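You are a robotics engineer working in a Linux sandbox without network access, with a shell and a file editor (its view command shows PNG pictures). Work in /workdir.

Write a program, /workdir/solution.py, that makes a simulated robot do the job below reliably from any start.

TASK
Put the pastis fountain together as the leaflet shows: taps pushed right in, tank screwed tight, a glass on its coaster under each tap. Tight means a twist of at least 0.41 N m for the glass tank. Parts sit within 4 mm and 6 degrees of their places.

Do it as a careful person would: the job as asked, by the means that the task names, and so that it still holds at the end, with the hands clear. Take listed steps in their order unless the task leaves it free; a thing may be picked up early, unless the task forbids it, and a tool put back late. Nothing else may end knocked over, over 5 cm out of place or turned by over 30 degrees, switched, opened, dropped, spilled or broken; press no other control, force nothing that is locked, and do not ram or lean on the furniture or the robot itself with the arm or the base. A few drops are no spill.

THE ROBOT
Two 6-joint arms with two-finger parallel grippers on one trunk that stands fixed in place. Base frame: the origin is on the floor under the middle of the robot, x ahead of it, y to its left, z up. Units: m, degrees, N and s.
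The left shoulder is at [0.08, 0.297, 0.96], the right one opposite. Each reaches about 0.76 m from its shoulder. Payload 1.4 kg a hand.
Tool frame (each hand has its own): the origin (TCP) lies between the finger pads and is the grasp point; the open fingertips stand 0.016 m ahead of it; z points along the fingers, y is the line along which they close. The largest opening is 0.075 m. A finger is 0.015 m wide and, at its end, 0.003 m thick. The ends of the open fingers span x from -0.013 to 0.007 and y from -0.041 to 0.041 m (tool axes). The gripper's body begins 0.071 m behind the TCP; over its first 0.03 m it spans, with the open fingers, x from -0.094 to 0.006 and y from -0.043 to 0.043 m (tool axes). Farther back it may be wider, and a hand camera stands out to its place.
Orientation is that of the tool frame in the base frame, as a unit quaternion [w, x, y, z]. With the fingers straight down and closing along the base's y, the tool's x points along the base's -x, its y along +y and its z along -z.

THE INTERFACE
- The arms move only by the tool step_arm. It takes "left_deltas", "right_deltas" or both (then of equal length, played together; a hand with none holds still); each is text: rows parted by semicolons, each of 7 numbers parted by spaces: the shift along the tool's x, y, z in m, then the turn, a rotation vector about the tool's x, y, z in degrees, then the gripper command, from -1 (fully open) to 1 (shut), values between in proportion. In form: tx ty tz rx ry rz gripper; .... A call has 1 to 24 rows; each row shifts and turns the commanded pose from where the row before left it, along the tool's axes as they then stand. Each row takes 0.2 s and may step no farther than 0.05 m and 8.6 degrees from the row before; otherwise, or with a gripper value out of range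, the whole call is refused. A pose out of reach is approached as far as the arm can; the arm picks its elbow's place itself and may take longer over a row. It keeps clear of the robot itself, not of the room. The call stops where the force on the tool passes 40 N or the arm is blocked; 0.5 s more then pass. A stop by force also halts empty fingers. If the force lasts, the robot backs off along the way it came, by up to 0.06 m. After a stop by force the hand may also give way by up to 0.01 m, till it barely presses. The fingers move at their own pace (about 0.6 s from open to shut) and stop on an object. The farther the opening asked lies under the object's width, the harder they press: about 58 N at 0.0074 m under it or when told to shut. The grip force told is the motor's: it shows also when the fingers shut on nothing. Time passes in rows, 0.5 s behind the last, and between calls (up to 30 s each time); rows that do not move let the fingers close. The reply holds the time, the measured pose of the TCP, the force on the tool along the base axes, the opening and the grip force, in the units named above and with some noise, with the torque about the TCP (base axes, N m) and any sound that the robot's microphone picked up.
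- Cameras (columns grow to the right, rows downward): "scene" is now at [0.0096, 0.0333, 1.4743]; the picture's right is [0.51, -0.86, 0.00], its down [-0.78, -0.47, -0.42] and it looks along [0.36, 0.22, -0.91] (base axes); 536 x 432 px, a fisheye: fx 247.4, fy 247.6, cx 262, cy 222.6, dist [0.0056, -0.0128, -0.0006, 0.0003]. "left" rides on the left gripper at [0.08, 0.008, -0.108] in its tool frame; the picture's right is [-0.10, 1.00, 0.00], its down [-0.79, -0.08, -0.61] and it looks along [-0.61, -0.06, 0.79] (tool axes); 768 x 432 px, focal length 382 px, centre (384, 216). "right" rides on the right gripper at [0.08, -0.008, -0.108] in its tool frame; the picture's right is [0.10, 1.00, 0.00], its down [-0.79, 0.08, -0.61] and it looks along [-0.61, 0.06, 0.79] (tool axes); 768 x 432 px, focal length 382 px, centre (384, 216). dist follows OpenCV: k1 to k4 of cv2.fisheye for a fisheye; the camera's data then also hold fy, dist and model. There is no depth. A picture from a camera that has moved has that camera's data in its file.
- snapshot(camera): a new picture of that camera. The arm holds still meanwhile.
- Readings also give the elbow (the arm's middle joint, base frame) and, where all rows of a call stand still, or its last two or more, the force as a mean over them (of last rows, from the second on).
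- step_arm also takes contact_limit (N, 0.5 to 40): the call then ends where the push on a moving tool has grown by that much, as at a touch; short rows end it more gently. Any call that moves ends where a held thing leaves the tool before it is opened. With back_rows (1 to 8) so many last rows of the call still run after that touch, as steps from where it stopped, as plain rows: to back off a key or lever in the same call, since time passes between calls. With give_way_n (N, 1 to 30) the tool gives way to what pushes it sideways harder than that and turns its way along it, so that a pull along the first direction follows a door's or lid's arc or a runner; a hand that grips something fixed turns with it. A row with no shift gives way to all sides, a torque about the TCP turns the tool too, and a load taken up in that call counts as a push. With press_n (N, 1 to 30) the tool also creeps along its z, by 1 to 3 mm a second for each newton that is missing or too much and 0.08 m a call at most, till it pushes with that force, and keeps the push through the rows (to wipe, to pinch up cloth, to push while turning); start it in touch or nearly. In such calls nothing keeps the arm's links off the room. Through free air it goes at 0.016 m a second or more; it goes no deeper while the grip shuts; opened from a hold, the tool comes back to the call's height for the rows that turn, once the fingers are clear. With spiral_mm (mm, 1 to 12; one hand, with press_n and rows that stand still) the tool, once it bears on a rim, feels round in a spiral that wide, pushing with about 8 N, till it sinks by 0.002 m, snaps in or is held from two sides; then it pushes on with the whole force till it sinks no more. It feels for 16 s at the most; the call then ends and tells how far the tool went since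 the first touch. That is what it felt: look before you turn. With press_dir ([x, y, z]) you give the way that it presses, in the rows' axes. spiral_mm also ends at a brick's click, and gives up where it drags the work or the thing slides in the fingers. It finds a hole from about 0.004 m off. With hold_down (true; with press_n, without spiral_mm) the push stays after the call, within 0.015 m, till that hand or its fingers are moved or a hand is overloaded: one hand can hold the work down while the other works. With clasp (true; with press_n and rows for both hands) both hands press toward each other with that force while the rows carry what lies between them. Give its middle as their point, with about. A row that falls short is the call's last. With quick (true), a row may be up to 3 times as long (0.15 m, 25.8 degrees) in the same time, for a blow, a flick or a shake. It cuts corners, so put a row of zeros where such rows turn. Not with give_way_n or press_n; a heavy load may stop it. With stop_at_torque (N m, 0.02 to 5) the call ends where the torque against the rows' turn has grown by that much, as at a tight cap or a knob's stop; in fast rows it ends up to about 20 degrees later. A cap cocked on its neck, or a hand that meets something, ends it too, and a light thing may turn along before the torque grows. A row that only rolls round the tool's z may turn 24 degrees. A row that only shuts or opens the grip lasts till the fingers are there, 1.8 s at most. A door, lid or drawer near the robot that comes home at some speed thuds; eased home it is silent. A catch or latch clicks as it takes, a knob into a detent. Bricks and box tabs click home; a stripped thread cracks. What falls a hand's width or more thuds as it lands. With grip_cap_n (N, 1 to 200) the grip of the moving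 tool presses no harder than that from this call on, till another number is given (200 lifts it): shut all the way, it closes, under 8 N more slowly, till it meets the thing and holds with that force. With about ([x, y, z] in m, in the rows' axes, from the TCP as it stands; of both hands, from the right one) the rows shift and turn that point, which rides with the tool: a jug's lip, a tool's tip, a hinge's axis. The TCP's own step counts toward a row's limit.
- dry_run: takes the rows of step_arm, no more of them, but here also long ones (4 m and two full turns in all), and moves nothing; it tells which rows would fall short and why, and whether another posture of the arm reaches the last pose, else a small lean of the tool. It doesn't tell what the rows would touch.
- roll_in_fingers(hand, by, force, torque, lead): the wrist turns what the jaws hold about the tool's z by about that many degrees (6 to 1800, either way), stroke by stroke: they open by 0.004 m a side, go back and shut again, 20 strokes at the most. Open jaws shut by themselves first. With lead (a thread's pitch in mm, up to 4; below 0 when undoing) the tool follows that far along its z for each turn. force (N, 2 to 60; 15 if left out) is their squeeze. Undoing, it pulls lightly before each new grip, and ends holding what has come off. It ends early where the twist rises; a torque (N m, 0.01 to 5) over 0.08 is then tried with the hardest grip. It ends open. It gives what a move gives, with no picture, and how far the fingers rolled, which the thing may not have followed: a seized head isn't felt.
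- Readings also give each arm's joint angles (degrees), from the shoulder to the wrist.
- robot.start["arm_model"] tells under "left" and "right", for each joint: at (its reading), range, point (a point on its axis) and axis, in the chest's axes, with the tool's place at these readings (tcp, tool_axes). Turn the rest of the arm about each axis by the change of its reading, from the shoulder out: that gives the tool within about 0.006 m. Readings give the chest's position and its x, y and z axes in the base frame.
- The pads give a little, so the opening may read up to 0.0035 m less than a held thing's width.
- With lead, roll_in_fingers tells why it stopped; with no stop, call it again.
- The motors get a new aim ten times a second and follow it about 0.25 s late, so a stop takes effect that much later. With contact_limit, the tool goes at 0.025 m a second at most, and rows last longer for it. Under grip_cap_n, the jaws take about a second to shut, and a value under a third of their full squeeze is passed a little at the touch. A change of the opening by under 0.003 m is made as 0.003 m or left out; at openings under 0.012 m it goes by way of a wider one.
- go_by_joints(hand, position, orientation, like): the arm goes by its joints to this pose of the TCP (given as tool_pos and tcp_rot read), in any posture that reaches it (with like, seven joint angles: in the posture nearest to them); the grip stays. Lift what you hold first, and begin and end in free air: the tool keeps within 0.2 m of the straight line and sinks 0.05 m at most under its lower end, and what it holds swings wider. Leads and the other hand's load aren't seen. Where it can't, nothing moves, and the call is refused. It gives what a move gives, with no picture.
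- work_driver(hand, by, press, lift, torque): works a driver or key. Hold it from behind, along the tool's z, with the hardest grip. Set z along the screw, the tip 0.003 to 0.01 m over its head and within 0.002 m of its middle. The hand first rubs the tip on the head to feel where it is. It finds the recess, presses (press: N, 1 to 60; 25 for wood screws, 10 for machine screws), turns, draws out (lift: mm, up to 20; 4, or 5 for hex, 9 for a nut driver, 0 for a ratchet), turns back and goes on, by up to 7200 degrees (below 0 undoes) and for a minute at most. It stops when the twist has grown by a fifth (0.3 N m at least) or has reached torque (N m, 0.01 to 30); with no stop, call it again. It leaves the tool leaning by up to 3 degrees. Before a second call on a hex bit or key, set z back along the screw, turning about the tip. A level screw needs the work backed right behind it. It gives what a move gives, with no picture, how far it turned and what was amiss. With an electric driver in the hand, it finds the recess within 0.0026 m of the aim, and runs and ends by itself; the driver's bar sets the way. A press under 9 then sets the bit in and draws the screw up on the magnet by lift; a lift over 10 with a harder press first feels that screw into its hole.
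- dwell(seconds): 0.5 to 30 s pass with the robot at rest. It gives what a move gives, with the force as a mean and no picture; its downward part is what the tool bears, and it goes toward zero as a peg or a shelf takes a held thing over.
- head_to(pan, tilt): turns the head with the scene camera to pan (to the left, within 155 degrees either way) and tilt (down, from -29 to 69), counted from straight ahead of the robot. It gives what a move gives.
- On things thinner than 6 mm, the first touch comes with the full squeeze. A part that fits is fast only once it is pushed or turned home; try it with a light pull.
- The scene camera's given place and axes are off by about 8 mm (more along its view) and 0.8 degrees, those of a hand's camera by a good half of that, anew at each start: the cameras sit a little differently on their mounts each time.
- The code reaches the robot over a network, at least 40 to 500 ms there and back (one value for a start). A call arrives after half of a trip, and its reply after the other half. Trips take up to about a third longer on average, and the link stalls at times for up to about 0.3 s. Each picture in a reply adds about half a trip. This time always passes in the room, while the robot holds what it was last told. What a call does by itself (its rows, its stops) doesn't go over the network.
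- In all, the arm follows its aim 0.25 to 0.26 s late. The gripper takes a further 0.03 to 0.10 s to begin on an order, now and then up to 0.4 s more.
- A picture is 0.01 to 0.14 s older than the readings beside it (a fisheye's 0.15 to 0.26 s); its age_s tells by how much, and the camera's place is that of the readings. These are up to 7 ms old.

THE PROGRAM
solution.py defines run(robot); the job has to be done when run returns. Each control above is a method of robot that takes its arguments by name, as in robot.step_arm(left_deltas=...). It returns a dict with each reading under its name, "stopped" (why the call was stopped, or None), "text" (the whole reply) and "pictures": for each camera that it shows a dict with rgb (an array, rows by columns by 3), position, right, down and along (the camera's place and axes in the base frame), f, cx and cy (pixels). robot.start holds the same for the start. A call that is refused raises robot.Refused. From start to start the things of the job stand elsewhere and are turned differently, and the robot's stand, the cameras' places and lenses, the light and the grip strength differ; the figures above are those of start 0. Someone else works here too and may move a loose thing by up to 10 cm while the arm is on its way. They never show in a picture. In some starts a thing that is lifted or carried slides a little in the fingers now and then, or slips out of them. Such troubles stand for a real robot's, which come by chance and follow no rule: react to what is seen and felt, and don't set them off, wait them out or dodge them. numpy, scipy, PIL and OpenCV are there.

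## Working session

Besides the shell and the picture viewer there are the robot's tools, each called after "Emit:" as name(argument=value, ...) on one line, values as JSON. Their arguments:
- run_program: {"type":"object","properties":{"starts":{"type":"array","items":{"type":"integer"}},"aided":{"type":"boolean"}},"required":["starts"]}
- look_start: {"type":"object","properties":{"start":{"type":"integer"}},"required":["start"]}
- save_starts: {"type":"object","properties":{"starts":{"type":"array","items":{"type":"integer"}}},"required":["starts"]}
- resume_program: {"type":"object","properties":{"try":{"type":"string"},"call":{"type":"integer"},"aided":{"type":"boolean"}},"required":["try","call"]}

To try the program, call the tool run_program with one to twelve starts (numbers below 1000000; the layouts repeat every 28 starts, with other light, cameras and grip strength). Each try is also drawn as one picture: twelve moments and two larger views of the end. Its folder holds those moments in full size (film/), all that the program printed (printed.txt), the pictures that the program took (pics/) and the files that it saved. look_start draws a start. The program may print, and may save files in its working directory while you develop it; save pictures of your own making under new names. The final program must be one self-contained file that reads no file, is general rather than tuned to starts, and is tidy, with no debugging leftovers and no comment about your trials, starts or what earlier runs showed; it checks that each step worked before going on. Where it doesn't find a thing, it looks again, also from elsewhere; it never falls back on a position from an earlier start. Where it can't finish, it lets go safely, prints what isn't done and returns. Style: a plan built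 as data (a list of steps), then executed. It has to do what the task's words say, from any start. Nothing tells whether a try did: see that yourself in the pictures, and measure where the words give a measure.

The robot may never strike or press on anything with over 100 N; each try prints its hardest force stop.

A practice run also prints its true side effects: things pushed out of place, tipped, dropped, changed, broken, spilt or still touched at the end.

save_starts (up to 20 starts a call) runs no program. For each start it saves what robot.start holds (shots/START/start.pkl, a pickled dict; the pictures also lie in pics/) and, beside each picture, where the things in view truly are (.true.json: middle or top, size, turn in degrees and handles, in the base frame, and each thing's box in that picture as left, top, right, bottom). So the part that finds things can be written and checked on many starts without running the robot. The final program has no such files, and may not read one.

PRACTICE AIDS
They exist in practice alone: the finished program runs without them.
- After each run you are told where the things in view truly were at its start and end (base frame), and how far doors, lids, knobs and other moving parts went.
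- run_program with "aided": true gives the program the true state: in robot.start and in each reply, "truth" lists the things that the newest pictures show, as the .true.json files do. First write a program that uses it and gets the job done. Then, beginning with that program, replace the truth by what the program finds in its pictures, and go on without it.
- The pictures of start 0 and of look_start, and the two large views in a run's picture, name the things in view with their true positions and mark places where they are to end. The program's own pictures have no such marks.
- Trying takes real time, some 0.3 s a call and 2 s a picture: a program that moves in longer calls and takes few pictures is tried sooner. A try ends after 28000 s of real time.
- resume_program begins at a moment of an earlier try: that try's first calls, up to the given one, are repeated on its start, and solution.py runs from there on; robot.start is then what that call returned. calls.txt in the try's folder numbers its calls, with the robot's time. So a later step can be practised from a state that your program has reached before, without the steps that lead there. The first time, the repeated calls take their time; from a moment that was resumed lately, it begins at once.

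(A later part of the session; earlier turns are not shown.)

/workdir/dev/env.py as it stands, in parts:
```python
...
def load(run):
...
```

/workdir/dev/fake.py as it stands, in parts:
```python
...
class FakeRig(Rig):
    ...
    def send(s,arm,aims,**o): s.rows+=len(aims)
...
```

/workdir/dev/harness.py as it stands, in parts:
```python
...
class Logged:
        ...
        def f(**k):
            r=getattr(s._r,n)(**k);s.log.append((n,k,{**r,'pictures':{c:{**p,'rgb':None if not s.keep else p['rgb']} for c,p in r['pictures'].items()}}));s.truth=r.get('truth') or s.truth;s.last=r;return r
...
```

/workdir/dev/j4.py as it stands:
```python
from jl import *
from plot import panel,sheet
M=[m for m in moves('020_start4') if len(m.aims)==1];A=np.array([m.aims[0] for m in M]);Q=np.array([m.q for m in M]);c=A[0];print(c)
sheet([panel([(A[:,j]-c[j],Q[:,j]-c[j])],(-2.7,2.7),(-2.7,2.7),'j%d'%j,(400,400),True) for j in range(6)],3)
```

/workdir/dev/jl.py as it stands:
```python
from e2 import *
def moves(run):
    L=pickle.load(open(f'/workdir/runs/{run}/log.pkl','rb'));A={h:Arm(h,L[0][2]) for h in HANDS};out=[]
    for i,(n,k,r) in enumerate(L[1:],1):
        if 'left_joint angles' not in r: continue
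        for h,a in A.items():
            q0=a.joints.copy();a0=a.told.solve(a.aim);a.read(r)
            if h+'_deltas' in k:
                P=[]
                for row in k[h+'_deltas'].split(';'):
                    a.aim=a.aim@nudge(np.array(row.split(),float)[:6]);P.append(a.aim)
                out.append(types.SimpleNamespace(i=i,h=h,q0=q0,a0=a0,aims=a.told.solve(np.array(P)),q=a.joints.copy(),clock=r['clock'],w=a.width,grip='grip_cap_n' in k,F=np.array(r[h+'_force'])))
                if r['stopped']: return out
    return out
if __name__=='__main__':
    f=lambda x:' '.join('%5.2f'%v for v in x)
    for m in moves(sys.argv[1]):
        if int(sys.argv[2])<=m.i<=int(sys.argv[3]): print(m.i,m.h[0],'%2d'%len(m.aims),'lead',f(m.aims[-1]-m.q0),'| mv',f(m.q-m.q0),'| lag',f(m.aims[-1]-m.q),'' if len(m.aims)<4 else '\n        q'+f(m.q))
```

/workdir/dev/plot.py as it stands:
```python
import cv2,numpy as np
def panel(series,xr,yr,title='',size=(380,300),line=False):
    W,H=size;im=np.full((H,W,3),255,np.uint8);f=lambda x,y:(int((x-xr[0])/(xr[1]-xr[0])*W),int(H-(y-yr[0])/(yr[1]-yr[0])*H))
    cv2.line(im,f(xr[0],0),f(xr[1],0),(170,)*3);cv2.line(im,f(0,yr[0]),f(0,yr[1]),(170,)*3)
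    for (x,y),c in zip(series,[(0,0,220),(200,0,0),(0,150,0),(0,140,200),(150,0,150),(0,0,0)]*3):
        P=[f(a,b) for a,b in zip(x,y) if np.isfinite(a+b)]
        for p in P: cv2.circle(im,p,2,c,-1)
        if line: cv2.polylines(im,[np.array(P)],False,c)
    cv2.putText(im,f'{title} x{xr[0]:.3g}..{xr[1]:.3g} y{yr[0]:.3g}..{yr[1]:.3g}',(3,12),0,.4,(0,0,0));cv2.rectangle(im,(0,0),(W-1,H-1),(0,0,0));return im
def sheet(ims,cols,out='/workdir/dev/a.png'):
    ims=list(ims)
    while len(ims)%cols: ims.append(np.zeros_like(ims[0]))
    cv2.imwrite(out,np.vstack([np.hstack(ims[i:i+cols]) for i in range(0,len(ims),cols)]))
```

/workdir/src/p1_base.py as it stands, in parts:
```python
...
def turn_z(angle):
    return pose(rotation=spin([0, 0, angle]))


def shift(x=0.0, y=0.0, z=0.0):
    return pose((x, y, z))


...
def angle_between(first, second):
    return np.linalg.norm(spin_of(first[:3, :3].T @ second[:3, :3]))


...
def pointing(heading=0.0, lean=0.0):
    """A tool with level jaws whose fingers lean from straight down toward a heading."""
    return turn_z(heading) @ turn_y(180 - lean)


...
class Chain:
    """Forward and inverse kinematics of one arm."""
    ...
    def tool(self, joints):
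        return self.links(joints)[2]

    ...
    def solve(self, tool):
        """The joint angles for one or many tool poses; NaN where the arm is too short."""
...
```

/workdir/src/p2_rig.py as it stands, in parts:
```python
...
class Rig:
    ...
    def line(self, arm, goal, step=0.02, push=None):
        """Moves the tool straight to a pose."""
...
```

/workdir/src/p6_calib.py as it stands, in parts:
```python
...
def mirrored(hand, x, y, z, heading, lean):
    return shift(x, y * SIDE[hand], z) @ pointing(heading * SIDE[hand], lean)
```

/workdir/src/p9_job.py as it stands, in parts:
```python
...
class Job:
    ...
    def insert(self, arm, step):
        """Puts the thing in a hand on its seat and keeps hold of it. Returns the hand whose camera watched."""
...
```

View /workdir/dev/a.png

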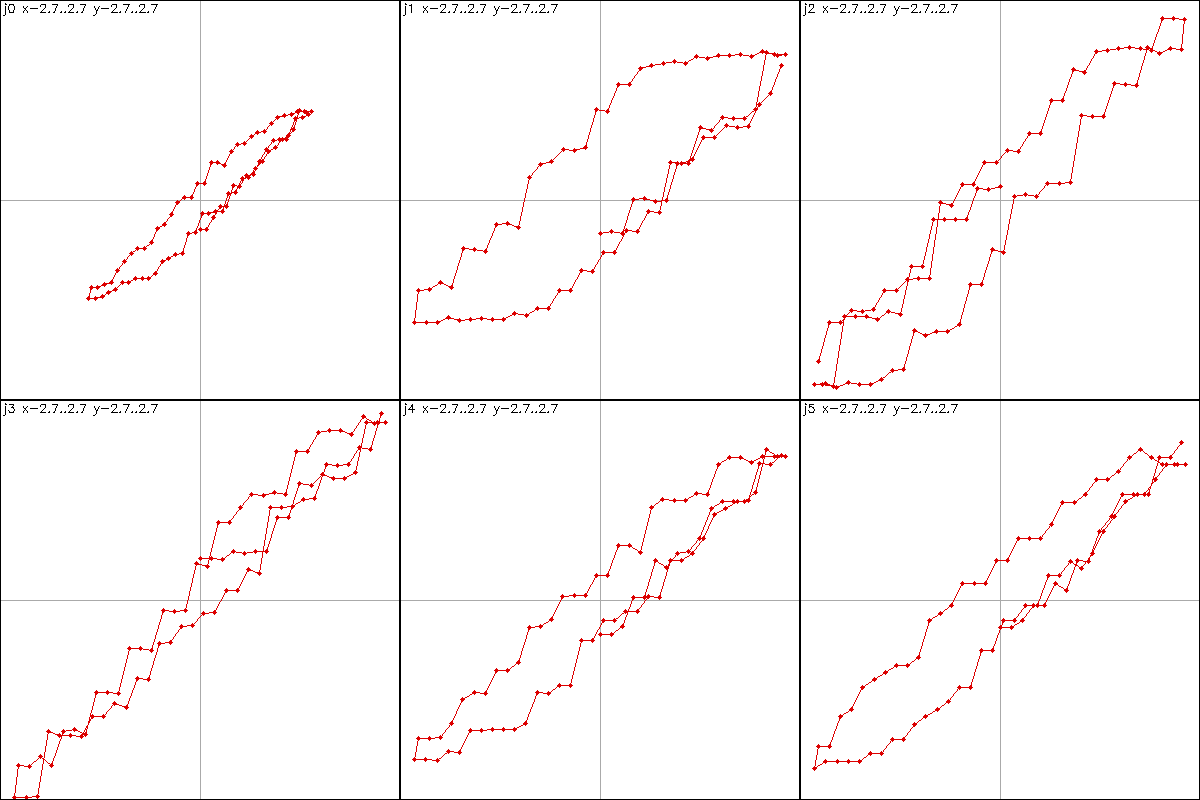

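```bash
cd /workdir/dev && cat >> j4.py <<'E'
L=pickle.load(open('/workdir/runs/020_start4/log.pkl','rb'));ch=Chain('left',[0,0,.96]);f=lambda x:' '.join('%5.2f'%v for v in x)
for m in M[22:62]:
    r=L[m.i][2];E=ch.tool(m.aims[0]);print(m.i,'mv',f(m.q-m.q0),'| lag',f(m.aims[0]-m.q),'| F',f(r['left_force']),'T',f(r['left_wrist_torque']))
print(f((ch.tool(A[1])-ch.tool(A[0]))[:3,3]*1000),angle_between(ch.tool(A[1]),ch.tool(A[0])))
E
python3 j4.py
```

```text
[17.33 34.88 68.47 46.27 88.96 -2.12]
25 mv -0.01 -0.01 -0.01 -0.00  0.00 -0.10 | lag -0.07 -0.20  0.74 -0.54 -0.18 -0.18 | F -1.00  0.00 -0.30 T -0.01  0.00 -0.02
26 mv -0.09 -0.00  0.07 -0.03 -0.10 -0.20 | lag -0.07 -0.35  0.82 -0.66 -0.23 -0.13 | F  0.70  0.50 -0.10 T  0.00 -0.01  0.02
27 mv -0.11 -0.04  0.13 -0.25 -0.40 -0.10 | lag -0.05 -0.46  0.84 -0.55  0.02 -0.18 | F  3.70 -1.40  1.40 T  0.00  0.03  0.04
28 mv -0.01  0.02  0.01 -0.00  0.00 -0.00 | lag -0.13 -0.63  0.99 -0.70 -0.13 -0.33 | F  1.80 -1.00  0.20 T  0.03  0.02  0.07
29 mv -0.05 -0.09  0.52 -0.58 -0.08 -0.20 | lag -0.17 -0.69  0.62 -0.27 -0.20 -0.27 | F  3.70 -1.00  0.00 T  0.00  0.03  0.05
30 mv -0.10  0.03 -0.06  0.03  0.00 -0.10 | lag -0.16 -0.87  0.82 -0.45 -0.35 -0.32 | F  3.10 -1.60  1.00 T -0.02  0.03  0.05
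31 mv -0.01 -0.03  0.05 -0.03  0.00 -0.00 | lag -0.24 -0.99  0.92 -0.56 -0.50 -0.47 | F  3.40 -2.20  0.70 T -0.01  0.00  0.03
32 mv -0.09 -0.03 -0.01  0.01 -0.10 -0.30 | lag -0.24 -1.11  1.08 -0.72 -0.55 -0.32 | F  3.50 -1.80  1.50 T  0.02 -0.02  0.08
33 mv -0.19 -0.03  0.11 -0.18 -0.60 -0.20 | lag -0.14 -1.23  1.12 -0.69 -0.10 -0.27 | F  3.80 -2.30  1.10 T  0.04  0.05  0.02
34 mv  0.04 -0.23  0.53 -0.20  0.09  0.00 | lag -0.26 -1.15  0.74 -0.64 -0.33 -0.43 | F  4.50 -1.40  0.50 T  0.03  0.03  0.04
35 mv  0.00  0.00  0.00  0.00  0.00  0.00 | lag -0.35 -1.30  0.89 -0.79 -0.48 -0.58 | F  3.20 -1.40  0.70 T -0.03 -0.01  0.02
36 mv -0.28 -0.36  0.48 -0.59 -0.41 -0.30 | lag -0.16 -1.10  0.56 -0.35 -0.23 -0.43 | F  5.20 -1.20  1.00 T  0.04  0.05  0.05
37 mv -0.00  0.02 -0.05  0.04  0.00 -0.00 | lag -0.25 -1.27  0.76 -0.54 -0.38 -0.58 | F  2.60 -0.50  0.40 T  0.01 -0.04  0.06
38 mv -0.18 -0.52  0.76 -0.63 -0.27 -0.31 | lag -0.15 -0.90  0.15 -0.06 -0.26 -0.42 | F  0.30 -0.70 -1.20 T  0.02 -0.03  0.07
39 mv  0.00 -0.04  0.02 -0.01  0.00 -0.00 | lag -0.24 -1.01  0.28 -0.20 -0.41 -0.57 | F  3.70 -2.10  0.10 T  0.01  0.04  0.03
40 mv -0.07  0.02 -0.03  0.01 -0.01  0.00 | lag -0.27 -1.19  0.46 -0.36 -0.55 -0.72 | F  0.40 -1.00 -1.00 T -0.03  0.01  0.02
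41 mv -0.17 -0.17  0.18 -0.54 -0.31 -0.30 | lag -0.19 -1.16  0.43  0.03 -0.39 -0.58 | F  4.10 -1.70  1.70 T  0.01  0.04  0.09
42 mv -0.13 -0.04  0.00  0.02 -0.09 -0.10 | lag -0.15 -1.27  0.58 -0.14 -0.45 -0.62 | F  3.20 -1.40  0.50 T -0.01  0.02  0.01
43 mv -0.05 -0.18  0.02  0.00 -0.02 -0.10 | lag -0.19 -1.25  0.71 -0.30 -0.58 -0.68 | F  3.50 -0.60  0.10 T  0.03  0.01  0.04
44 mv -0.19 -0.68  0.90 -0.61 -0.47 -0.51 | lag -0.09 -0.72 -0.04  0.17 -0.26 -0.32 | F  8.20 -2.90  2.00 T -0.05  0.05  0.03
45 mv -0.08  0.05 -0.01  0.01 -0.11 -0.10 | lag -0.10 -0.93  0.12  0.00 -0.30 -0.37 | F  3.70 -1.30  0.70 T  0.01 -0.03  0.04
46 mv -0.00 -0.01 -0.00  0.00 -0.00  0.00 | lag -0.19 -1.07  0.27 -0.15 -0.45 -0.52 | F  3.20 -1.80  0.80 T  0.04  0.01  0.01
47 mv -0.07 -0.36  0.46 -0.57 -0.31 -0.10 | lag -0.20 -0.86 -0.03  0.27 -0.29 -0.57 | F  3.90 -0.80  1.00 T -0.02  0.06  0.04
48 mv -0.11  0.02 -0.03  0.06  0.00 -0.10 | lag -0.19 -1.03  0.15  0.05 -0.45 -0.62 | F  2.70 -1.30  0.50 T  0.01  0.00  0.08
49 mv -0.12  0.02 -0.01 -0.02 -0.09 -0.10 | lag -0.16 -1.20  0.30 -0.08 -0.50 -0.67 | F  4.20 -2.10 -0.40 T -0.02 -0.03  0.03
50 mv -0.16 -0.54  0.52 -0.46 -0.32 -0.30 | lag -0.09 -0.81 -0.07  0.23 -0.34 -0.53 | F  5.60 -1.30  0.70 T  0.02  0.03  0.08
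51 mv -0.03  0.07 -0.09  0.12 -0.19 -0.10 | lag -0.15 -1.03  0.18 -0.04 -0.30 -0.57 | F  0.30 -0.20 -0.60 T  0.00 -0.02  0.05
52 mv -0.04 -0.09  0.07 -0.13 -0.02 -0.40 | lag -0.19 -1.09  0.26 -0.06 -0.43 -0.33 | F  1.90 -0.90 -0.30 T -0.01 -0.06  0.03
53 mv -0.00 -0.01 -0.00  0.00 -0.00  0.00 | lag -0.28 -1.23  0.41 -0.21 -0.58 -0.48 | F  2.90 -0.90 -0.10 T  0.00  0.04  0.04
54 mv -0.14 -0.44  0.40 -0.43 -0.29 -0.30 | lag -0.17 -0.84  0.06  0.17 -0.35 -0.22 | F  5.20 -1.80  0.90 T  0.00  0.02  0.03
55 mv -0.00  0.00  0.01  0.01  0.00  0.10 | lag -0.07 -0.69 -0.10  0.31 -0.20 -0.17 | F  2.90 -1.60  0.30 T -0.02  0.02 -0.02
56 mv  0.03 -0.00  0.00  0.00 -0.01  0.00 | lag -0.02 -0.54 -0.26  0.46 -0.04 -0.03 | F  1.00 -0.70  0.10 T  0.01 -0.01  0.00
57 mv  0.05  0.07 -0.43  0.88  0.12 -0.00 | lag  0.02 -0.46  0.03 -0.27 -0.00  0.13 | F -3.40  0.90 -1.40 T  0.00 -0.02 -0.04
58 mv  0.04 -0.03  0.03 -0.05 -0.01  0.00 | lag  0.07 -0.28 -0.15 -0.07  0.16  0.27 | F -0.20 -0.60  0.40 T  0.02 -0.01  0.02
59 mv  0.10  0.00  0.01  0.01  0.30  0.10 | lag  0.06 -0.13 -0.31  0.07  0.01  0.32 | F -1.40  0.80 -1.00 T -0.02  0.03  0.01
60 mv -0.01  0.02 -0.02 -0.02  0.00 -0.00 | lag  0.16  0.00 -0.44  0.25  0.16  0.47 | F -2.80  0.70 -1.80 T -0.01 -0.02  0.00
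61 mv  0.06 -0.01 -0.03  0.27  0.01  0.20 | lag  0.19  0.16 -0.56  0.12  0.30  0.43 | F -1.70  0.90 -1.40 T -0.04 -0.03 -0.02
62 mv -0.00 -0.01 -0.00  0.00 -0.00  0.00 | lag  0.28  0.32 -0.71  0.27  0.45  0.58 | F -3.00  1.30 -1.10 T  0.03  0.02 -0.04
63 mv  0.00  0.09 -0.28  0.17  0.00  0.20 | lag  0.37  0.38 -0.58  0.25  0.60  0.53 | F -4.20  2.00 -1.80 T -0.01 -0.02 -0.05
64 mv  0.07 -0.03  0.03 -0.05  0.08  0.11 | lag  0.39  0.56 -0.76  0.46  0.67  0.57 | F -2.30  0.80  0.00 T  0.03  0.02 -0.02
-0.18 -0.44 -0.62 0.19857571293085105
```

```bash
cd /workdir && cat > solution.py <<'E'
import sys;sys.path.insert(0,'/workdir/dev')
from x1 import *
@wrapped
def run(r):
    rig=Rig(r);rig.line(rig.arms['right'],mirrored('right',*PARKED),.03);a=rig.arms['left']
    rig.line(a,shift(.54,.15,.95)@pointing(-20,30),.03);q=a.told.solve(a.aim);f=lambda x:' '.join('%5.2f'%v for v in x);o=open('log.txt','w')
    def ramp(name,d,n,detour=None,first=2.):
        nonlocal q
        print(name,file=o);q=q+np.array(d)*first/np.abs(d).max();rig.send(a,[q])
        for i in range(n):
            q=q+d;q0=a.joints;rig.send(a,[q] if detour is None else [a.told.solve(a.told.tool(q)@detour),q]);print('  mv',f(a.joints-q0),'| lag',f(q-a.joints),file=o)
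    ramp('roll',[0,0,0,0,0,.12],14)
    ramp('j0',[.04,0,0,0,0,0],14,first=1)
    ramp('radial',[0,.1,-.2,.1,0,0],16,first=4)
    ramp('radial roll detour',[0,.1,-.2,.1,0,0],16,turn_z(1.5),first=0)
    ramp('radial shift detour',[0,-.1,.2,-.1,0,0],16,shift(x=-.002,z=.001),first=4)
    ramp('still',[0,0,0,0,0,1e-9],5,first=0)
E

```

```text
(no output)
```

Emit:
run_program(starts=[4], aided=true)

```text
start 4: the program ran to its end; ended at 89 s after 89 calls; force stops 0; side effects: none; picture: runs/021_start4/film.png
truly, at the start (base frame, m): fountain foot middle [0.502, 0.121, 0.811], turned -1.0 degrees; blue coaster middle [0.355, 0.297, 0.749], turned -34.0 degrees; blue coaster middle [0.354, -0.006, 0.749], turned -134.0 degrees; pastis glass middle [0.512, 0.292, 0.779], turned -18.0 degrees; pastis glass middle [0.502, -0.007, 0.779], turned -90.0 degrees; tap block middle [0.465, 0.606, 0.762], turned -38.0 degrees; little tap middle [0.402, -0.11, 0.771], turned -90.0 degrees; little tap middle [0.482, -0.11, 0.771], turned -90.0 degrees; rubber seal middle [0.402, 0.535, 0.754], turned -90.0 degrees; fountain lid middle [0.336, -0.264, 0.758], turned -6.0 degrees; glass tank middle [0.507, 0.485, 0.792], turned -90.0 degrees; yellow parts board middle [0.517, 0.175, 0.749], turned -90.0 degrees
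truly, at the end (base frame, m): fountain foot middle [0.502, 0.121, 0.811], turned -1.0 degrees; blue coaster middle [0.355, 0.297, 0.749], turned -34.0 degrees; blue coaster middle [0.354, -0.006, 0.749], turned -134.0 degrees; pastis glass middle [0.512, 0.292, 0.779], turned -18.0 degrees; pastis glass middle [0.502, -0.007, 0.779], turned -90.0 degrees; tap block middle [0.465, 0.606, 0.762], turned -38.0 degrees; little tap middle [0.402, -0.11, 0.771], turned -90.0 degrees; little tap middle [0.482, -0.11, 0.771], turned -90.0 degrees; rubber seal middle [0.402, 0.535, 0.754], turned -90.0 degrees; ice sieve middle [0.545, -0.28, 0.759], turned 1.0 degrees; fountain lid middle [0.336, -0.264, 0.758], turned -6.0 degrees; glass tank middle [0.507, 0.485, 0.792], turned -90.0 degrees; yellow parts board middle [0.517, 0.175, 0.749], turned -90.0 degrees; pastis fountain leaflet middle [0.797, 0.201, 0.863], turned -89.0 degrees
```

```bash
cd /workdir && cat runs/021_start4/log.txt
```

```text
roll
  mv  0.00  0.00  0.00  0.00  0.00  0.00 | lag  0.34  0.42 -0.03 -0.15  0.35  0.60
  mv  0.03  0.02  0.01 -0.00 -0.01  0.00 | lag  0.31  0.40 -0.04 -0.15  0.36  0.71
  mv  0.02 -0.02  0.01 -0.08  0.09  0.30 | lag  0.29  0.42 -0.05 -0.07  0.27  0.53
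  mv  0.00  0.01  0.00 -0.00  0.00 -0.00 | lag  0.29  0.41 -0.05 -0.07  0.27  0.65
  mv  0.00  0.04 -0.08  0.09 -0.10  0.30 | lag  0.29  0.37  0.03 -0.16  0.37  0.47
  mv -0.01  0.01 -0.01 -0.01  0.00 -0.00 | lag  0.30  0.37  0.04 -0.15  0.36  0.59
  mv  0.08 -0.07  0.06 -0.11  0.21  0.30 | lag  0.22  0.43 -0.02 -0.04  0.16  0.42
  mv -0.03  0.02  0.02  0.01 -0.09 -0.00 | lag  0.24  0.41 -0.04 -0.05  0.25  0.54
  mv  0.00  0.05 -0.08  0.09  0.00  0.40 | lag  0.24  0.36  0.05 -0.14  0.25  0.26
  mv -0.00 -0.01 -0.00  0.00 -0.00  0.00 | lag  0.24  0.37  0.05 -0.14  0.25  0.38
  mv  0.01  0.00 -0.00 -0.00 -0.00  0.00 | lag  0.23  0.36  0.05 -0.14  0.25  0.50
  mv  0.00  0.00  0.00  0.00  0.00  0.00 | lag  0.23  0.36  0.05 -0.14  0.25  0.62
  mv -0.00 -0.01  0.00  0.01  0.00  0.30 | lag  0.23  0.38  0.05 -0.14  0.25  0.44
  mv  0.01  0.05 -0.02  0.00 -0.00  0.10 | lag  0.22  0.32  0.08 -0.15  0.26  0.46
j0
  mv -0.04 -0.01 -0.01  0.20  0.01  0.10 | lag  0.24  0.33  0.09 -0.24  0.16  0.05
  mv  0.07 -0.03  0.03 -0.01  0.01 -0.00 | lag  0.22  0.36  0.06 -0.23  0.15  0.06
  mv  0.00  0.00  0.00  0.00  0.00  0.00 | lag  0.26  0.36  0.06 -0.23  0.15  0.06
  mv  0.09 -0.01  0.02  0.03  0.00 -0.00 | lag  0.20  0.37  0.04 -0.26  0.15  0.06
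  mv  0.01  0.02 -0.03  0.01 -0.00  0.00 | lag  0.24  0.35  0.07 -0.27  0.15  0.06
  mv  0.01  0.00 -0.00 -0.00 -0.00  0.00 | lag  0.27  0.35  0.07 -0.26  0.16  0.06
  mv  0.09 -0.04 -0.01 -0.15  0.00 -0.00 | lag  0.21  0.38  0.08 -0.12  0.15  0.06
  mv  0.03  0.03  0.01 -0.01 -0.01  0.00 | lag  0.22  0.36  0.08 -0.11  0.16  0.05
  mv  0.02 -0.00  0.00  0.00 -0.01  0.00 | lag  0.24  0.36  0.07 -0.12  0.17  0.05
  mv  0.00  0.01  0.00 -0.00  0.00 -0.00 | lag  0.28  0.35  0.07 -0.11  0.17  0.05
  mv  0.15  0.03 -0.02  0.01  0.02 -0.00 | lag  0.17  0.32  0.09 -0.13  0.16  0.06
  mv  0.01  0.00 -0.00 -0.00 -0.00  0.00 | lag  0.20  0.32  0.10 -0.12  0.16  0.06
  mv  0.00  0.01  0.00 -0.00  0.00 -0.00 | lag  0.24  0.31  0.09 -0.12  0.16  0.06
  mv  0.06 -0.04  0.08 -0.05  0.01  0.10 | lag  0.22  0.34  0.02 -0.07  0.15 -0.04
radial
  mv -0.00 -0.00 -0.01 -0.01  0.00 -0.00 | lag  0.20  1.00 -1.02  0.66  0.15 -0.04
  mv  0.05  0.23 -0.38  0.10 -0.02  0.00 | lag  0.15  0.87 -0.84  0.66  0.17 -0.05
  mv -0.00  0.09 -0.20  0.11 -0.00 -0.00 | lag  0.15  0.88 -0.85  0.65  0.17 -0.05
  mv -0.00  0.01 -0.01 -0.01  0.00 -0.00 | lag  0.15  0.97 -1.04  0.77  0.17 -0.05
  mv  0.00  0.08 -0.23  0.08 -0.00  0.00 | lag  0.15  0.99 -1.01  0.79  0.17 -0.05
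  mv  0.00  0.16 -0.34  0.18 -0.00  0.00 | lag  0.15  0.92 -0.88  0.70  0.17 -0.05
  mv  0.01  0.12 -0.27  0.22 -0.00  0.00 | lag  0.14  0.90 -0.80  0.59  0.17 -0.05
  mv  0.01  0.12 -0.25  0.14 -0.00  0.00 | lag  0.13  0.88 -0.75  0.55  0.17 -0.05
  mv -0.01  0.31 -0.62  0.27  0.00 -0.00 | lag  0.14  0.66 -0.33  0.37  0.17 -0.05
  mv -0.01  0.04 -0.02  0.02  0.00 -0.00 | lag  0.15  0.73 -0.52  0.46  0.17 -0.05
  mv  0.00  0.00  0.00  0.00  0.00  0.00 | lag  0.15  0.83 -0.72  0.56  0.17 -0.05
  mv  0.01  0.00 -0.00 -0.00 -0.00  0.00 | lag  0.14  0.93 -0.91  0.66  0.17 -0.05
  mv  0.00  0.12 -0.24  0.15 -0.00 -0.00 | lag  0.14  0.90 -0.88  0.61  0.17 -0.05
  mv  0.01  0.07 -0.25  0.06  0.03 -0.01 | lag  0.13  0.93 -0.82  0.65  0.14 -0.04
  mv -0.02 -0.01 -0.03  0.07 -0.03  0.01 | lag  0.15  1.04 -0.99  0.68  0.17 -0.05
  mv  0.02  0.36 -0.65  0.32  0.03 -0.01 | lag  0.13  0.79 -0.54  0.46  0.14 -0.04
radial roll detour
  mv  0.04  0.21 -0.47  0.43  0.19 -0.20 | lag  0.09  0.68 -0.27  0.13 -0.05  0.16
  mv  0.01  0.06 -0.04  0.08 -0.00  0.00 | lag  0.08  0.72 -0.43  0.15 -0.04  0.16
  mv -0.05  0.22 -0.54  0.35 -0.08 -0.20 | lag  0.14  0.60 -0.10 -0.10  0.04  0.36
  mv  0.08  0.23 -0.44  0.15  0.07  0.11 | lag  0.06  0.47  0.14 -0.15 -0.03  0.25
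  mv  0.02 -0.04  0.05 -0.04 -0.01  0.10 | lag  0.03  0.60 -0.11 -0.01 -0.03  0.15
  mv -0.05  0.17 -0.59  0.23 -0.08 -0.10 | lag  0.08  0.53  0.28 -0.14  0.06  0.26
  mv  0.00  0.07 -0.08  0.18 -0.00  0.00 | lag  0.08  0.56  0.16 -0.23  0.06  0.26
  mv  0.05  0.04 -0.06  0.07  0.11  0.10 | lag  0.02  0.62  0.02 -0.19 -0.06  0.16
  mv -0.03 -0.00 -0.01 -0.01 -0.02  0.11 | lag  0.06  0.72 -0.17 -0.09 -0.03  0.05
  mv  0.05  0.28 -0.41  0.21  0.01 -0.10 | lag  0.00  0.54  0.05 -0.19 -0.05  0.16
  mv -0.01 -0.03  0.02 -0.02  0.00 -0.00 | lag  0.02  0.68 -0.17 -0.07 -0.05  0.16
  mv -0.05  0.05 -0.13  0.09 -0.02  0.00 | lag  0.06  0.73 -0.24 -0.07 -0.04  0.15
  mv  0.02  0.00 -0.00 -0.00 -0.01 -0.10 | lag  0.05  0.82 -0.44  0.04 -0.03  0.25
  mv  0.01  0.07 -0.18 -0.02 -0.00  0.00 | lag  0.04  0.86 -0.45  0.16 -0.03  0.25
  mv -0.03  0.05 -0.17  0.06  0.01 -0.00 | lag  0.07  0.91 -0.49  0.20 -0.04  0.25
  mv -0.01  0.33 -0.64  0.45 -0.10 -0.10 | lag  0.09  0.68 -0.04 -0.15  0.06  0.36
radial shift detour
  mv -0.02 -0.28  0.41 -0.30  0.01 -0.00 | lag  0.09 -0.88  0.46 -0.47  0.05  0.36
  mv  0.04 -0.05  0.02 -0.00 -0.01  0.00 | lag  0.05 -0.93  0.63 -0.56  0.07  0.35
  mv -0.00 -0.01  0.10 -0.09 -0.00  0.00 | lag  0.05 -1.02  0.74 -0.57  0.07  0.35
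  mv  0.01 -0.22  0.29 -0.09 -0.00  0.00 | lag  0.04 -0.89  0.64 -0.58  0.07  0.35
  mv -0.02  0.00 -0.02 -0.02  0.00 -0.00 | lag  0.05 -0.99  0.86 -0.66  0.07  0.35
  mv -0.11 -0.13  0.31 -0.22  0.00 -0.00 | lag  0.16 -0.96  0.74 -0.53  0.06  0.35
  mv  0.10 -0.05  0.21 -0.16 -0.00  0.00 | lag  0.06 -1.02  0.73 -0.47  0.06  0.35
  mv  0.07 -0.14  0.38 -0.20  0.11  0.10 | lag -0.01 -0.98  0.55 -0.37 -0.04  0.26
  mv -0.06 -0.10  0.19 -0.02 -0.11  0.00 | lag  0.05 -0.98  0.57 -0.45  0.07  0.25
  mv -0.01 -0.18  0.18 -0.13  0.00 -0.00 | lag  0.05 -0.90  0.59 -0.43  0.07  0.25
  mv -0.01 -0.07  0.11 -0.01  0.00 -0.00 | lag  0.06 -0.92  0.68 -0.52  0.06  0.25
  mv  0.06 -0.02  0.10 -0.09  0.11 -0.00 | lag -0.00 -1.01  0.78 -0.53 -0.05  0.26
  mv -0.05 -0.15  0.28 -0.10 -0.12  0.00 | lag  0.05 -0.96  0.70 -0.53  0.07  0.25
  mv  0.06 -0.36  0.85 -0.37  0.11 -0.00 | lag -0.01 -0.70  0.05 -0.26 -0.05  0.26
  mv  0.01 -0.01  0.00  0.01 -0.00  0.00 | lag -0.02 -0.79  0.25 -0.37 -0.04  0.26
  mv -0.13 -0.07  0.05 -0.07 -0.09 -0.00 | lag  0.11 -0.82  0.40 -0.40  0.05  0.26
still
  mv  0.00  0.00  0.00  0.00  0.00  0.00 | lag  0.06 -0.85  0.38 -0.40  0.07  0.25
  mv -0.01 -0.00  0.00  0.00  0.00 -0.00 | lag  0.06 -0.84  0.38 -0.41  0.06  0.25
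  mv -0.00 -0.01 -0.00  0.00 -0.00  0.00 | lag  0.06 -0.84  0.38 -0.41  0.06  0.25
  mv  0.00 -0.01  0.01  0.01 -0.00  0.00 | lag  0.06 -0.83  0.37 -0.42  0.06  0.25
  mv  0.00  0.00  0.00  0.00  0.00  0.00 | lag  0.06 -0.83  0.37 -0.42  0.06  0.25
```

```bash
cd /workdir && wc -l src/*.py dev/*.py && cat src/p1_base.py src/p2_rig.py
```

```text
   182 src/p1_base.py
   176 src/p2_rig.py
   139 src/p3_shapes.py
   139 src/p4_parts.py
   147 src/p5_sight.py
   141 src/p6_calib.py
   166 src/p6a_search.py
    90 src/p7_room.py
    90 src/p8_holds.py
   312 src/p9_job.py
     7 dev/cal_cache.py
    13 dev/crop.py
    10 dev/devlog.py
     7 dev/e2.py
    62 dev/env.py
    26 dev/f1.py
    43 dev/fake.py
    11 dev/fits.py
    16 dev/g_hand.py
    52 dev/g_parts.py
    37 dev/geo.py
    37 dev/harness.py
    27 dev/j2.py
    20 dev/j3.py
     8 dev/j4.py
    18 dev/jl.py
    39 dev/kfit.py
    25 dev/kfit2.py
    21 dev/kin0.py
    65 dev/lib0.py
   103 dev/live.py
    14 dev/mm.py
    11 dev/mont.py
    19 dev/plan28.py
    13 dev/plot.py
    81 dev/sfm.py
    13 dev/t1.py
     3 dev/t10.py
    13 dev/t11.py
    11 dev/t12.py
    19 dev/t13.py
    16 dev/t14.py
    13 dev/t15.py
    18 dev/t2.py
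     8 dev/t3.py
    19 dev/t4.py
    11 dev/t5.py
    13 dev/t6.py
    32 dev/t7.py
     6 dev/t8.py
     8 dev/t9.py
    12 dev/tab.py
     5 dev/tmpview.py
    66 dev/x1.py
  2653 total
"""Assembles the pastis fountain in the order of its leaflet."""
import copy
import functools
import itertools

import cv2
import numpy as np
from scipy import ndimage, optimize, sparse
from scipy.spatial import ConvexHull
from scipy.spatial.transform import Rotation

HANDS = ("left", "right")
SIDE = {"left": 1, "right": -1}
OTHER = {"left": "right", "right": "left"}
UP = np.array([0.0, 0.0, 1.0])


class Trouble(Exception):
    """A step did not work out as it should."""


class Missing(Trouble):
    """A thing is not where it was taken to be."""

    def __init__(self, thing):
        super().__init__(f"the {thing.kind.name} is not where it was")
        self.thing = thing


# ---------------------------------------------------------------- poses (4 x 4 matrices, metres and degrees)

def pose(position=(0, 0, 0), rotation=None):
    result = np.eye(4)
    result[:3, 3] = position
    if rotation is not None:
        result[:3, :3] = rotation
    return result


def spin(vector):
    return Rotation.from_rotvec(vector, degrees=True).as_matrix()


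def spin_of(rotation):
    return Rotation.from_matrix(rotation[..., :3, :3]).as_rotvec(degrees=True)


def nudge(values):
    """The pose of three shifts and a rotation vector."""
    return pose(values[:3], spin(values[3:6]))


def turn_x(angle):
    return pose(rotation=spin([angle, 0, 0]))


def turn_y(angle):
    return pose(rotation=spin([0, angle, 0]))


def turn_z(angle):
    return pose(rotation=spin([0, 0, angle]))


def shift(x=0.0, y=0.0, z=0.0):
    return pose((x, y, z))


def inverse(frame):
    return pose(-frame[:3, :3].T @ frame[:3, 3], frame[:3, :3].T)


def carry(frame, points):
    return np.asarray(points) @ frame[:3, :3].T + frame[:3, 3]


def unit(vectors):
    return vectors / np.maximum(np.linalg.norm(vectors, axis=-1, keepdims=True), 1e-12)


def wrap(angle, period=360):
    return (angle + period / 2) % period - period / 2


def yaw_of(frame):
    return np.degrees(np.arctan2(frame[1, 0], frame[0, 0]))


def tilt_of(frame):
    return np.degrees(np.arccos(np.clip(frame[2, 2], -1, 1)))


def upright(frame):
    return pose(frame[:3, 3]) @ turn_z(yaw_of(frame))


def distance(first, second):
    return np.linalg.norm(first[:3, 3] - second[:3, 3])


def angle_between(first, second):
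    return np.linalg.norm(spin_of(first[:3, :3].T @ second[:3, :3]))


def displaced(frames, offsets):
    """One or many poses, shifted along the base axes."""
    result = frames.copy()
    result[..., :3, 3] += offsets
    return result


def blend(first, second, share):
    """The pose a share of the way along the straight line between two poses."""
    turn = spin_of(first[:3, :3].T @ second[:3, :3])
    return pose(first[:3, 3] + share * (second[:3, 3] - first[:3, 3]), first[:3, :3] @ spin(share * turn))


def pointing(heading=0.0, lean=0.0):
    """A tool with level jaws whose fingers lean from straight down toward a heading."""
    return turn_z(heading) @ turn_y(180 - lean)


# ---------------------------------------------------------------- the arms' kinematics

JOINT_LOW = np.array([-148.0, -88, 22, -88, 2, -118])
JOINT_HIGH = np.array([173.0, 118, 175, 88, 178, 118])
JOINT_HOME = np.array([0.0, 0, 90, 0, 90, 0])
JOINT_POINTS = np.array([[0, 0, 0], [0.02, 0, 0], [0.02, 0, 0.264], [0.265, 0, 0.324], [0.339, 0, 0.324],
                         [0.374, 0, 0.324]])
TOOL_AT_HOME = shift(0.5053, 0, 0.28) @ turn_y(90)
WRIST_IN_TOOL = np.array([-0.044, 0, -0.1663])


class Chain:
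    """Forward and inverse kinematics of one arm."""

    def __init__(self, hand, chest):
        self.side = side = SIDE[hand]
        self.base = np.asarray(chest) + [0.06, 0.3 * side, 0]
        self.offsets = np.zeros(6)  # true minus read joint angles
        self.axes = np.array([[0, 0, -side], [0, 1, 0], [0, 1, 0], [0, 1, 0], [0, 0, side], [-side, 0, 0]], float)

    def links(self, joints):
        """Points on the joint axes, the axes and the tool pose, for one or many postures."""
        turns = (joints + self.offsets - JOINT_HOME)[..., None] * self.axes
        turns = spin(turns.reshape(-1, 3)).reshape(turns.shape + (3,))
        rotation, point, points, axes = np.eye(3), self.base, [], []
        for index, link in enumerate(np.diff(np.vstack([JOINT_POINTS, TOOL_AT_HOME[:3, 3]]), axis=0)):
            rotation = rotation @ turns[..., index, :, :]
            axes.append(rotation @ self.axes[index])
            points.append(point + 0 * axes[-1])
            point = point + rotation @ link
        tool = np.zeros(point.shape[:-1] + (4, 4))
        tool[..., :3, :3], tool[..., :3, 3], tool[..., 3, 3] = rotation @ TOOL_AT_HOME[:3, :3], point, 1
        return np.stack(points, -2), np.stack(axes, -2), tool

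    def tool(self, joints):
        return self.links(joints)[2]

    def jacobian(self, joints, point=None):
        """Shift of a point on the tool (m) and turn of the tool (rad) for each radian of each joint."""
        points, axes, tool = self.links(joints)
        return np.vstack([np.cross(axes, (tool[:3, 3] if point is None else point) - points).T, axes.T])

    def solve(self, tool):
        """The joint angles for one or many tool poses; NaN where the arm is too short."""
        x, y, z = np.moveaxis(tool[..., :3, :3] @ WRIST_IN_TOOL + tool[..., :3, 3] - self.base, -1, 0)
        heading = np.arctan2(y, x)
        ahead = np.stack([np.cos(heading), np.sin(heading), 0 * heading], -1)
        across, fingers = np.cross(UP, ahead), tool[..., :3, 2]
        pitch = np.arctan2(-fingers[..., 2], (fingers * ahead).sum(-1))
        swing = np.arcsin(np.clip((fingers * across).sum(-1), -1, 1))
        under = -np.sin(pitch)[..., None] * ahead - np.cos(pitch)[..., None] * UP
        roll = np.arctan2(-(tool[..., :3, 1] * under).sum(-1), (tool[..., :3, 0] * under).sum(-1))
        out, up = np.hypot(x, y) - 0.02 - 0.074 * np.cos(pitch), z + 0.074 * np.sin(pitch)
        upper, fore = 0.264, np.hypot(0.245, 0.06)
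        cosine = (out ** 2 + up ** 2 - upper ** 2 - fore ** 2) / (2 * upper * fore)
        bend = np.where(abs(cosine) <= 1, np.arccos(np.clip(cosine, -1, 1)), np.nan)
        shoulder = np.arctan2(out, up) - np.arctan2(fore * np.sin(bend), upper + fore * np.cos(bend))
        elbow = bend + np.arctan2(0.06, 0.245)
        return np.degrees(np.stack([-self.side * heading, shoulder, elbow, pitch + np.pi / 2 - shoulder - elbow,
                                    np.pi / 2 + self.side * swing, -self.side * roll], -1)) - self.offsets


# ---------------------------------------------------------------- moving the arms and taking pictures

FULL_OPENING = 0.075
FRICTION = np.array([0.22, 0.62, 0.58, 0.44, 0.40, 0.38])  # how far each joint trails its aim, degrees
BREAKAWAY = np.array([0.13, 0.8, 0.5, 0.3, 0.28, 0.3])  # the lead that gets a joint moving again, degrees
STIFFNESS = np.array([1.4, 1.4, 1.4, 0.175, 0.175, 0.175])  # N m for each degree that a joint is off its aim


class Arm:
    """One arm: its readings, its calibration and the aim that its motors were last given."""

    def __init__(self, hand, start):
        self.hand = hand
        self.told = Chain(hand, start["chest position"])  # the arm as its readings tell it
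        self.chain = Chain(hand, start["chest position"])  # the arm as it truly is
        self.opening, self.load, self.view = FULL_OPENING, None, None
        self.read(start)
        self.aim = self.told.tool(self.joints)
        self.sag = np.zeros(6)  # the part of aim minus reading that is neither friction nor load
        self.mount = self.given_mount = inverse(self.aim) @ given_camera(start["pictures"][hand])

    def read(self, reply):
        joints = np.delete(reply[self.hand + "_joint angles"], 2)
        jacobian = self.told.jacobian(joints)[:3] * np.radians(1)
        miss = np.array(reply[self.hand + "_tool_pos"]) - self.told.tool(joints)[:3, 3]
        self.joints = joints + jacobian.T @ np.linalg.solve(jacobian @ jacobian.T + 4e-6 * np.eye(3), miss)
        self.width = reply[self.hand + "_gripper_width"]
        if self.load:
            self.load.place = self.tool @ self.load.hold

    def unload(self):
        thing, self.load = self.load, None
        thing.hold = None
        return thing

    @property
    def tool(self):
        return self.chain.tool(self.joints)

    @property
    def lag(self):
        return self.told.solve(self.aim) - self.joints

    def lead_for(self, joints, force=(0, 0, 0), torque=(0, 0, 0), point=None):
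        """How far the aims must lead the joints for the tool to exert a force and a torque at a point."""
        return self.chain.jacobian(joints, point).T @ np.r_[force, torque] / STIFFNESS

    def bearing(self, joints):
        """The lead that bears the weight of the thing in the hand."""
        if self.load is None:
            return np.zeros(6)
        kind = self.load.kind
        return self.lead_for(joints, 9.81 * kind.mass * UP, point=carry(self.chain.tool(joints) @ self.load.hold, kind.middle))

    def twist(self, way, axis):
        """The torque that the tool exerts about the z axis of a frame, after its joints have moved a way."""
        torques = (self.lag - self.sag - np.sign(way) * FRICTION) * STIFFNESS
        levers = self.chain.jacobian(self.joints, axis[:3, 3]).T
        doubt = np.diag([1.5, 1.5, 3, 0.15, 0.15, 2]) ** 2
        noise = np.diag(0.6 * FRICTION * STIFFNESS) ** 2
        return (doubt @ levers.T @ np.linalg.solve(levers @ doubt @ levers.T + noise, torques))[3:] @ axis[:3, 2]

    def rows(self, postures):
        """Rows of step_arm that take the aim through joint postures; the aim is moved along."""
        rows, grip = [], 1 - 2 * self.opening / FULL_OPENING
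        for goal in self.told.tool(np.array(postures)):
            count = int(max(distance(self.aim, goal) / 0.049, angle_between(self.aim, goal) / 8.4)) + 1
            for aim in [blend(self.aim, goal, (index + 1) / count) for index in range(count - 1)] + [goal]:
                step = inverse(self.aim) @ aim
                rows.append(" ".join(f"{value:.6f}" for value in (*step[:3, 3], *spin_of(step), grip)))
                self.aim = aim
        return rows


def given_camera(picture):
    axes = np.array([picture["right"], picture["down"], picture["along"]]).T
    return pose(picture["position"], Rotation.from_matrix(axes).as_matrix())


def leeway(joints):
    """Degrees left to the nearest joint limit in one or many postures."""
    return np.nan_to_num(np.minimum(joints - JOINT_LOW, JOINT_HIGH - joints).min(-1), nan=-99)


def eased(count):
    """Shares of a way for its rows, shorter at both ends so that the arm does not swing."""
    steps = np.minimum(np.minimum(np.arange(count) + 1, (count - np.arange(count)) * 0.7), 2.0)
    return np.cumsum(steps) / steps.sum()


class Rig:
    """The robot, moved in true (calibrated) poses."""

    def __init__(self, robot):
        self.robot = robot
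        self.arms = {hand: Arm(hand, robot.start) for hand in HANDS}
        self.reply = robot.start

    def call(self, name, **arguments):
        try:
            self.reply = getattr(self.robot, name)(**arguments)
        except self.robot.Refused as refusal:
            raise Trouble(f"{name} was refused: {refusal}") from refusal
        if "left_joint angles" in self.reply:
            for arm in self.arms.values():
                arm.read(self.reply)
        return self.reply

    def send(self, arm, aims, **options):
        """Runs an arm's motors through joint aims; raises where the move is stopped."""
        rows = arm.rows(np.clip(aims, JOINT_LOW - [0, 0, 6, 0, 0, 0], JOINT_HIGH))
        for part in np.array_split(rows, -(-len(rows) // 24)):
            stopped = self.call("step_arm", **{arm.hand + "_deltas": ";".join(part)}, **options)["stopped"]
            if stopped:
                arm.aim = arm.told.tool(arm.joints + arm.sag)
                if arm.load and "left the tool" in stopped:
                    raise Missing(arm.unload())
                raise Trouble(f"the {arm.hand} arm was stopped: {stopped}")

    def follow(self, arm, postures, push=None):
        """Takes the joints through postures, leading each by its friction.

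        In touch with something, push is a further lead; in free air it is None, and the sag is learnt.
        """
        anchor, way, aims = arm.joints, np.zeros(6), []
        lead = np.clip(arm.lag - arm.bearing(anchor) - arm.sag, -FRICTION, FRICTION)
        for posture in postures:
            moving = abs(posture - anchor) > 0.04
            way = np.where(moving, np.sign(posture - anchor), way)
            anchor, lead = np.where(moving, posture, anchor), np.where(moving, way * FRICTION, lead)
            aims.append(posture + lead + arm.sag + arm.bearing(posture) + (0 if push is None else push))
        self.send(arm, aims)
        if push is None:
            self.learn(arm, np.where(way != 0, postures[-1] - arm.joints, 0))

    @staticmethod
    def learn(arm, miss):
        arm.sag = arm.sag + 0.35 * miss + 0.6 * (miss - np.clip(miss, -0.3, 0.3))

    def line(self, arm, goal, step=0.02, push=None):
        """Moves the tool straight to a pose."""
        start = arm.tool
        length = max(distance(start, goal) / step, angle_between(start, goal) / 6)
        postures = arm.chain.solve(np.array([blend(start, goal, share) for share in eased(int(length + 1.9))]))
        if leeway(postures).min() < -3:
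            raise Trouble(f"the {arm.hand} hand cannot reach along its way")
        self.follow(arm, postures, push)

    def settle(self, arm, goal, tolerance=0.0006, point=(0, 0, 0), tries=6):
        """Corrects the tool's pose in free air until a point of it (in tool axes) is where it should be."""
        for _ in range(tries):
            tool = arm.tool
            miss = np.r_[carry(goal, point) - carry(tool, point), np.radians(spin_of(goal @ inverse(tool))) * 0.04]
            if np.linalg.norm(miss) < tolerance:
                return
            jacobian = arm.chain.jacobian(arm.joints, carry(tool, point)) * np.radians(np.repeat([1, 0.04], 3))[:, None]
            reluctance = np.diag(np.array([0.3, 1.6, 0.6, 0.25, 0.2, 0.1]) / 1000) ** 2
            step = np.linalg.solve(jacobian.T @ jacobian + reluctance, jacobian.T @ miss)
            posture = arm.joints + step
            self.send(arm, [posture + arm.sag + arm.bearing(posture) + BREAKAWAY * np.tanh(step / 0.12)])
            self.learn(arm, posture - arm.joints)

    def press(self, arm, force=(0, 0, 0), point=None):
        """Eases the aims over until the tool, where it stands, exerts only a force at a point."""
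        lead = arm.sag + arm.lead_for(arm.joints, force, point=point)
        self.send(arm, arm.joints + np.linspace(arm.lag, lead, 4)[1:])

    def fingers(self, arm, opening, force=200):
        arm.opening = opening
        self.send(arm, [arm.told.solve(arm.aim)], grip_cap_n=force)

    def picture(self, arm):
        arm.view = View(arm, self.call("snapshot", camera=arm.hand)["pictures"][arm.hand])
        return arm.view
```

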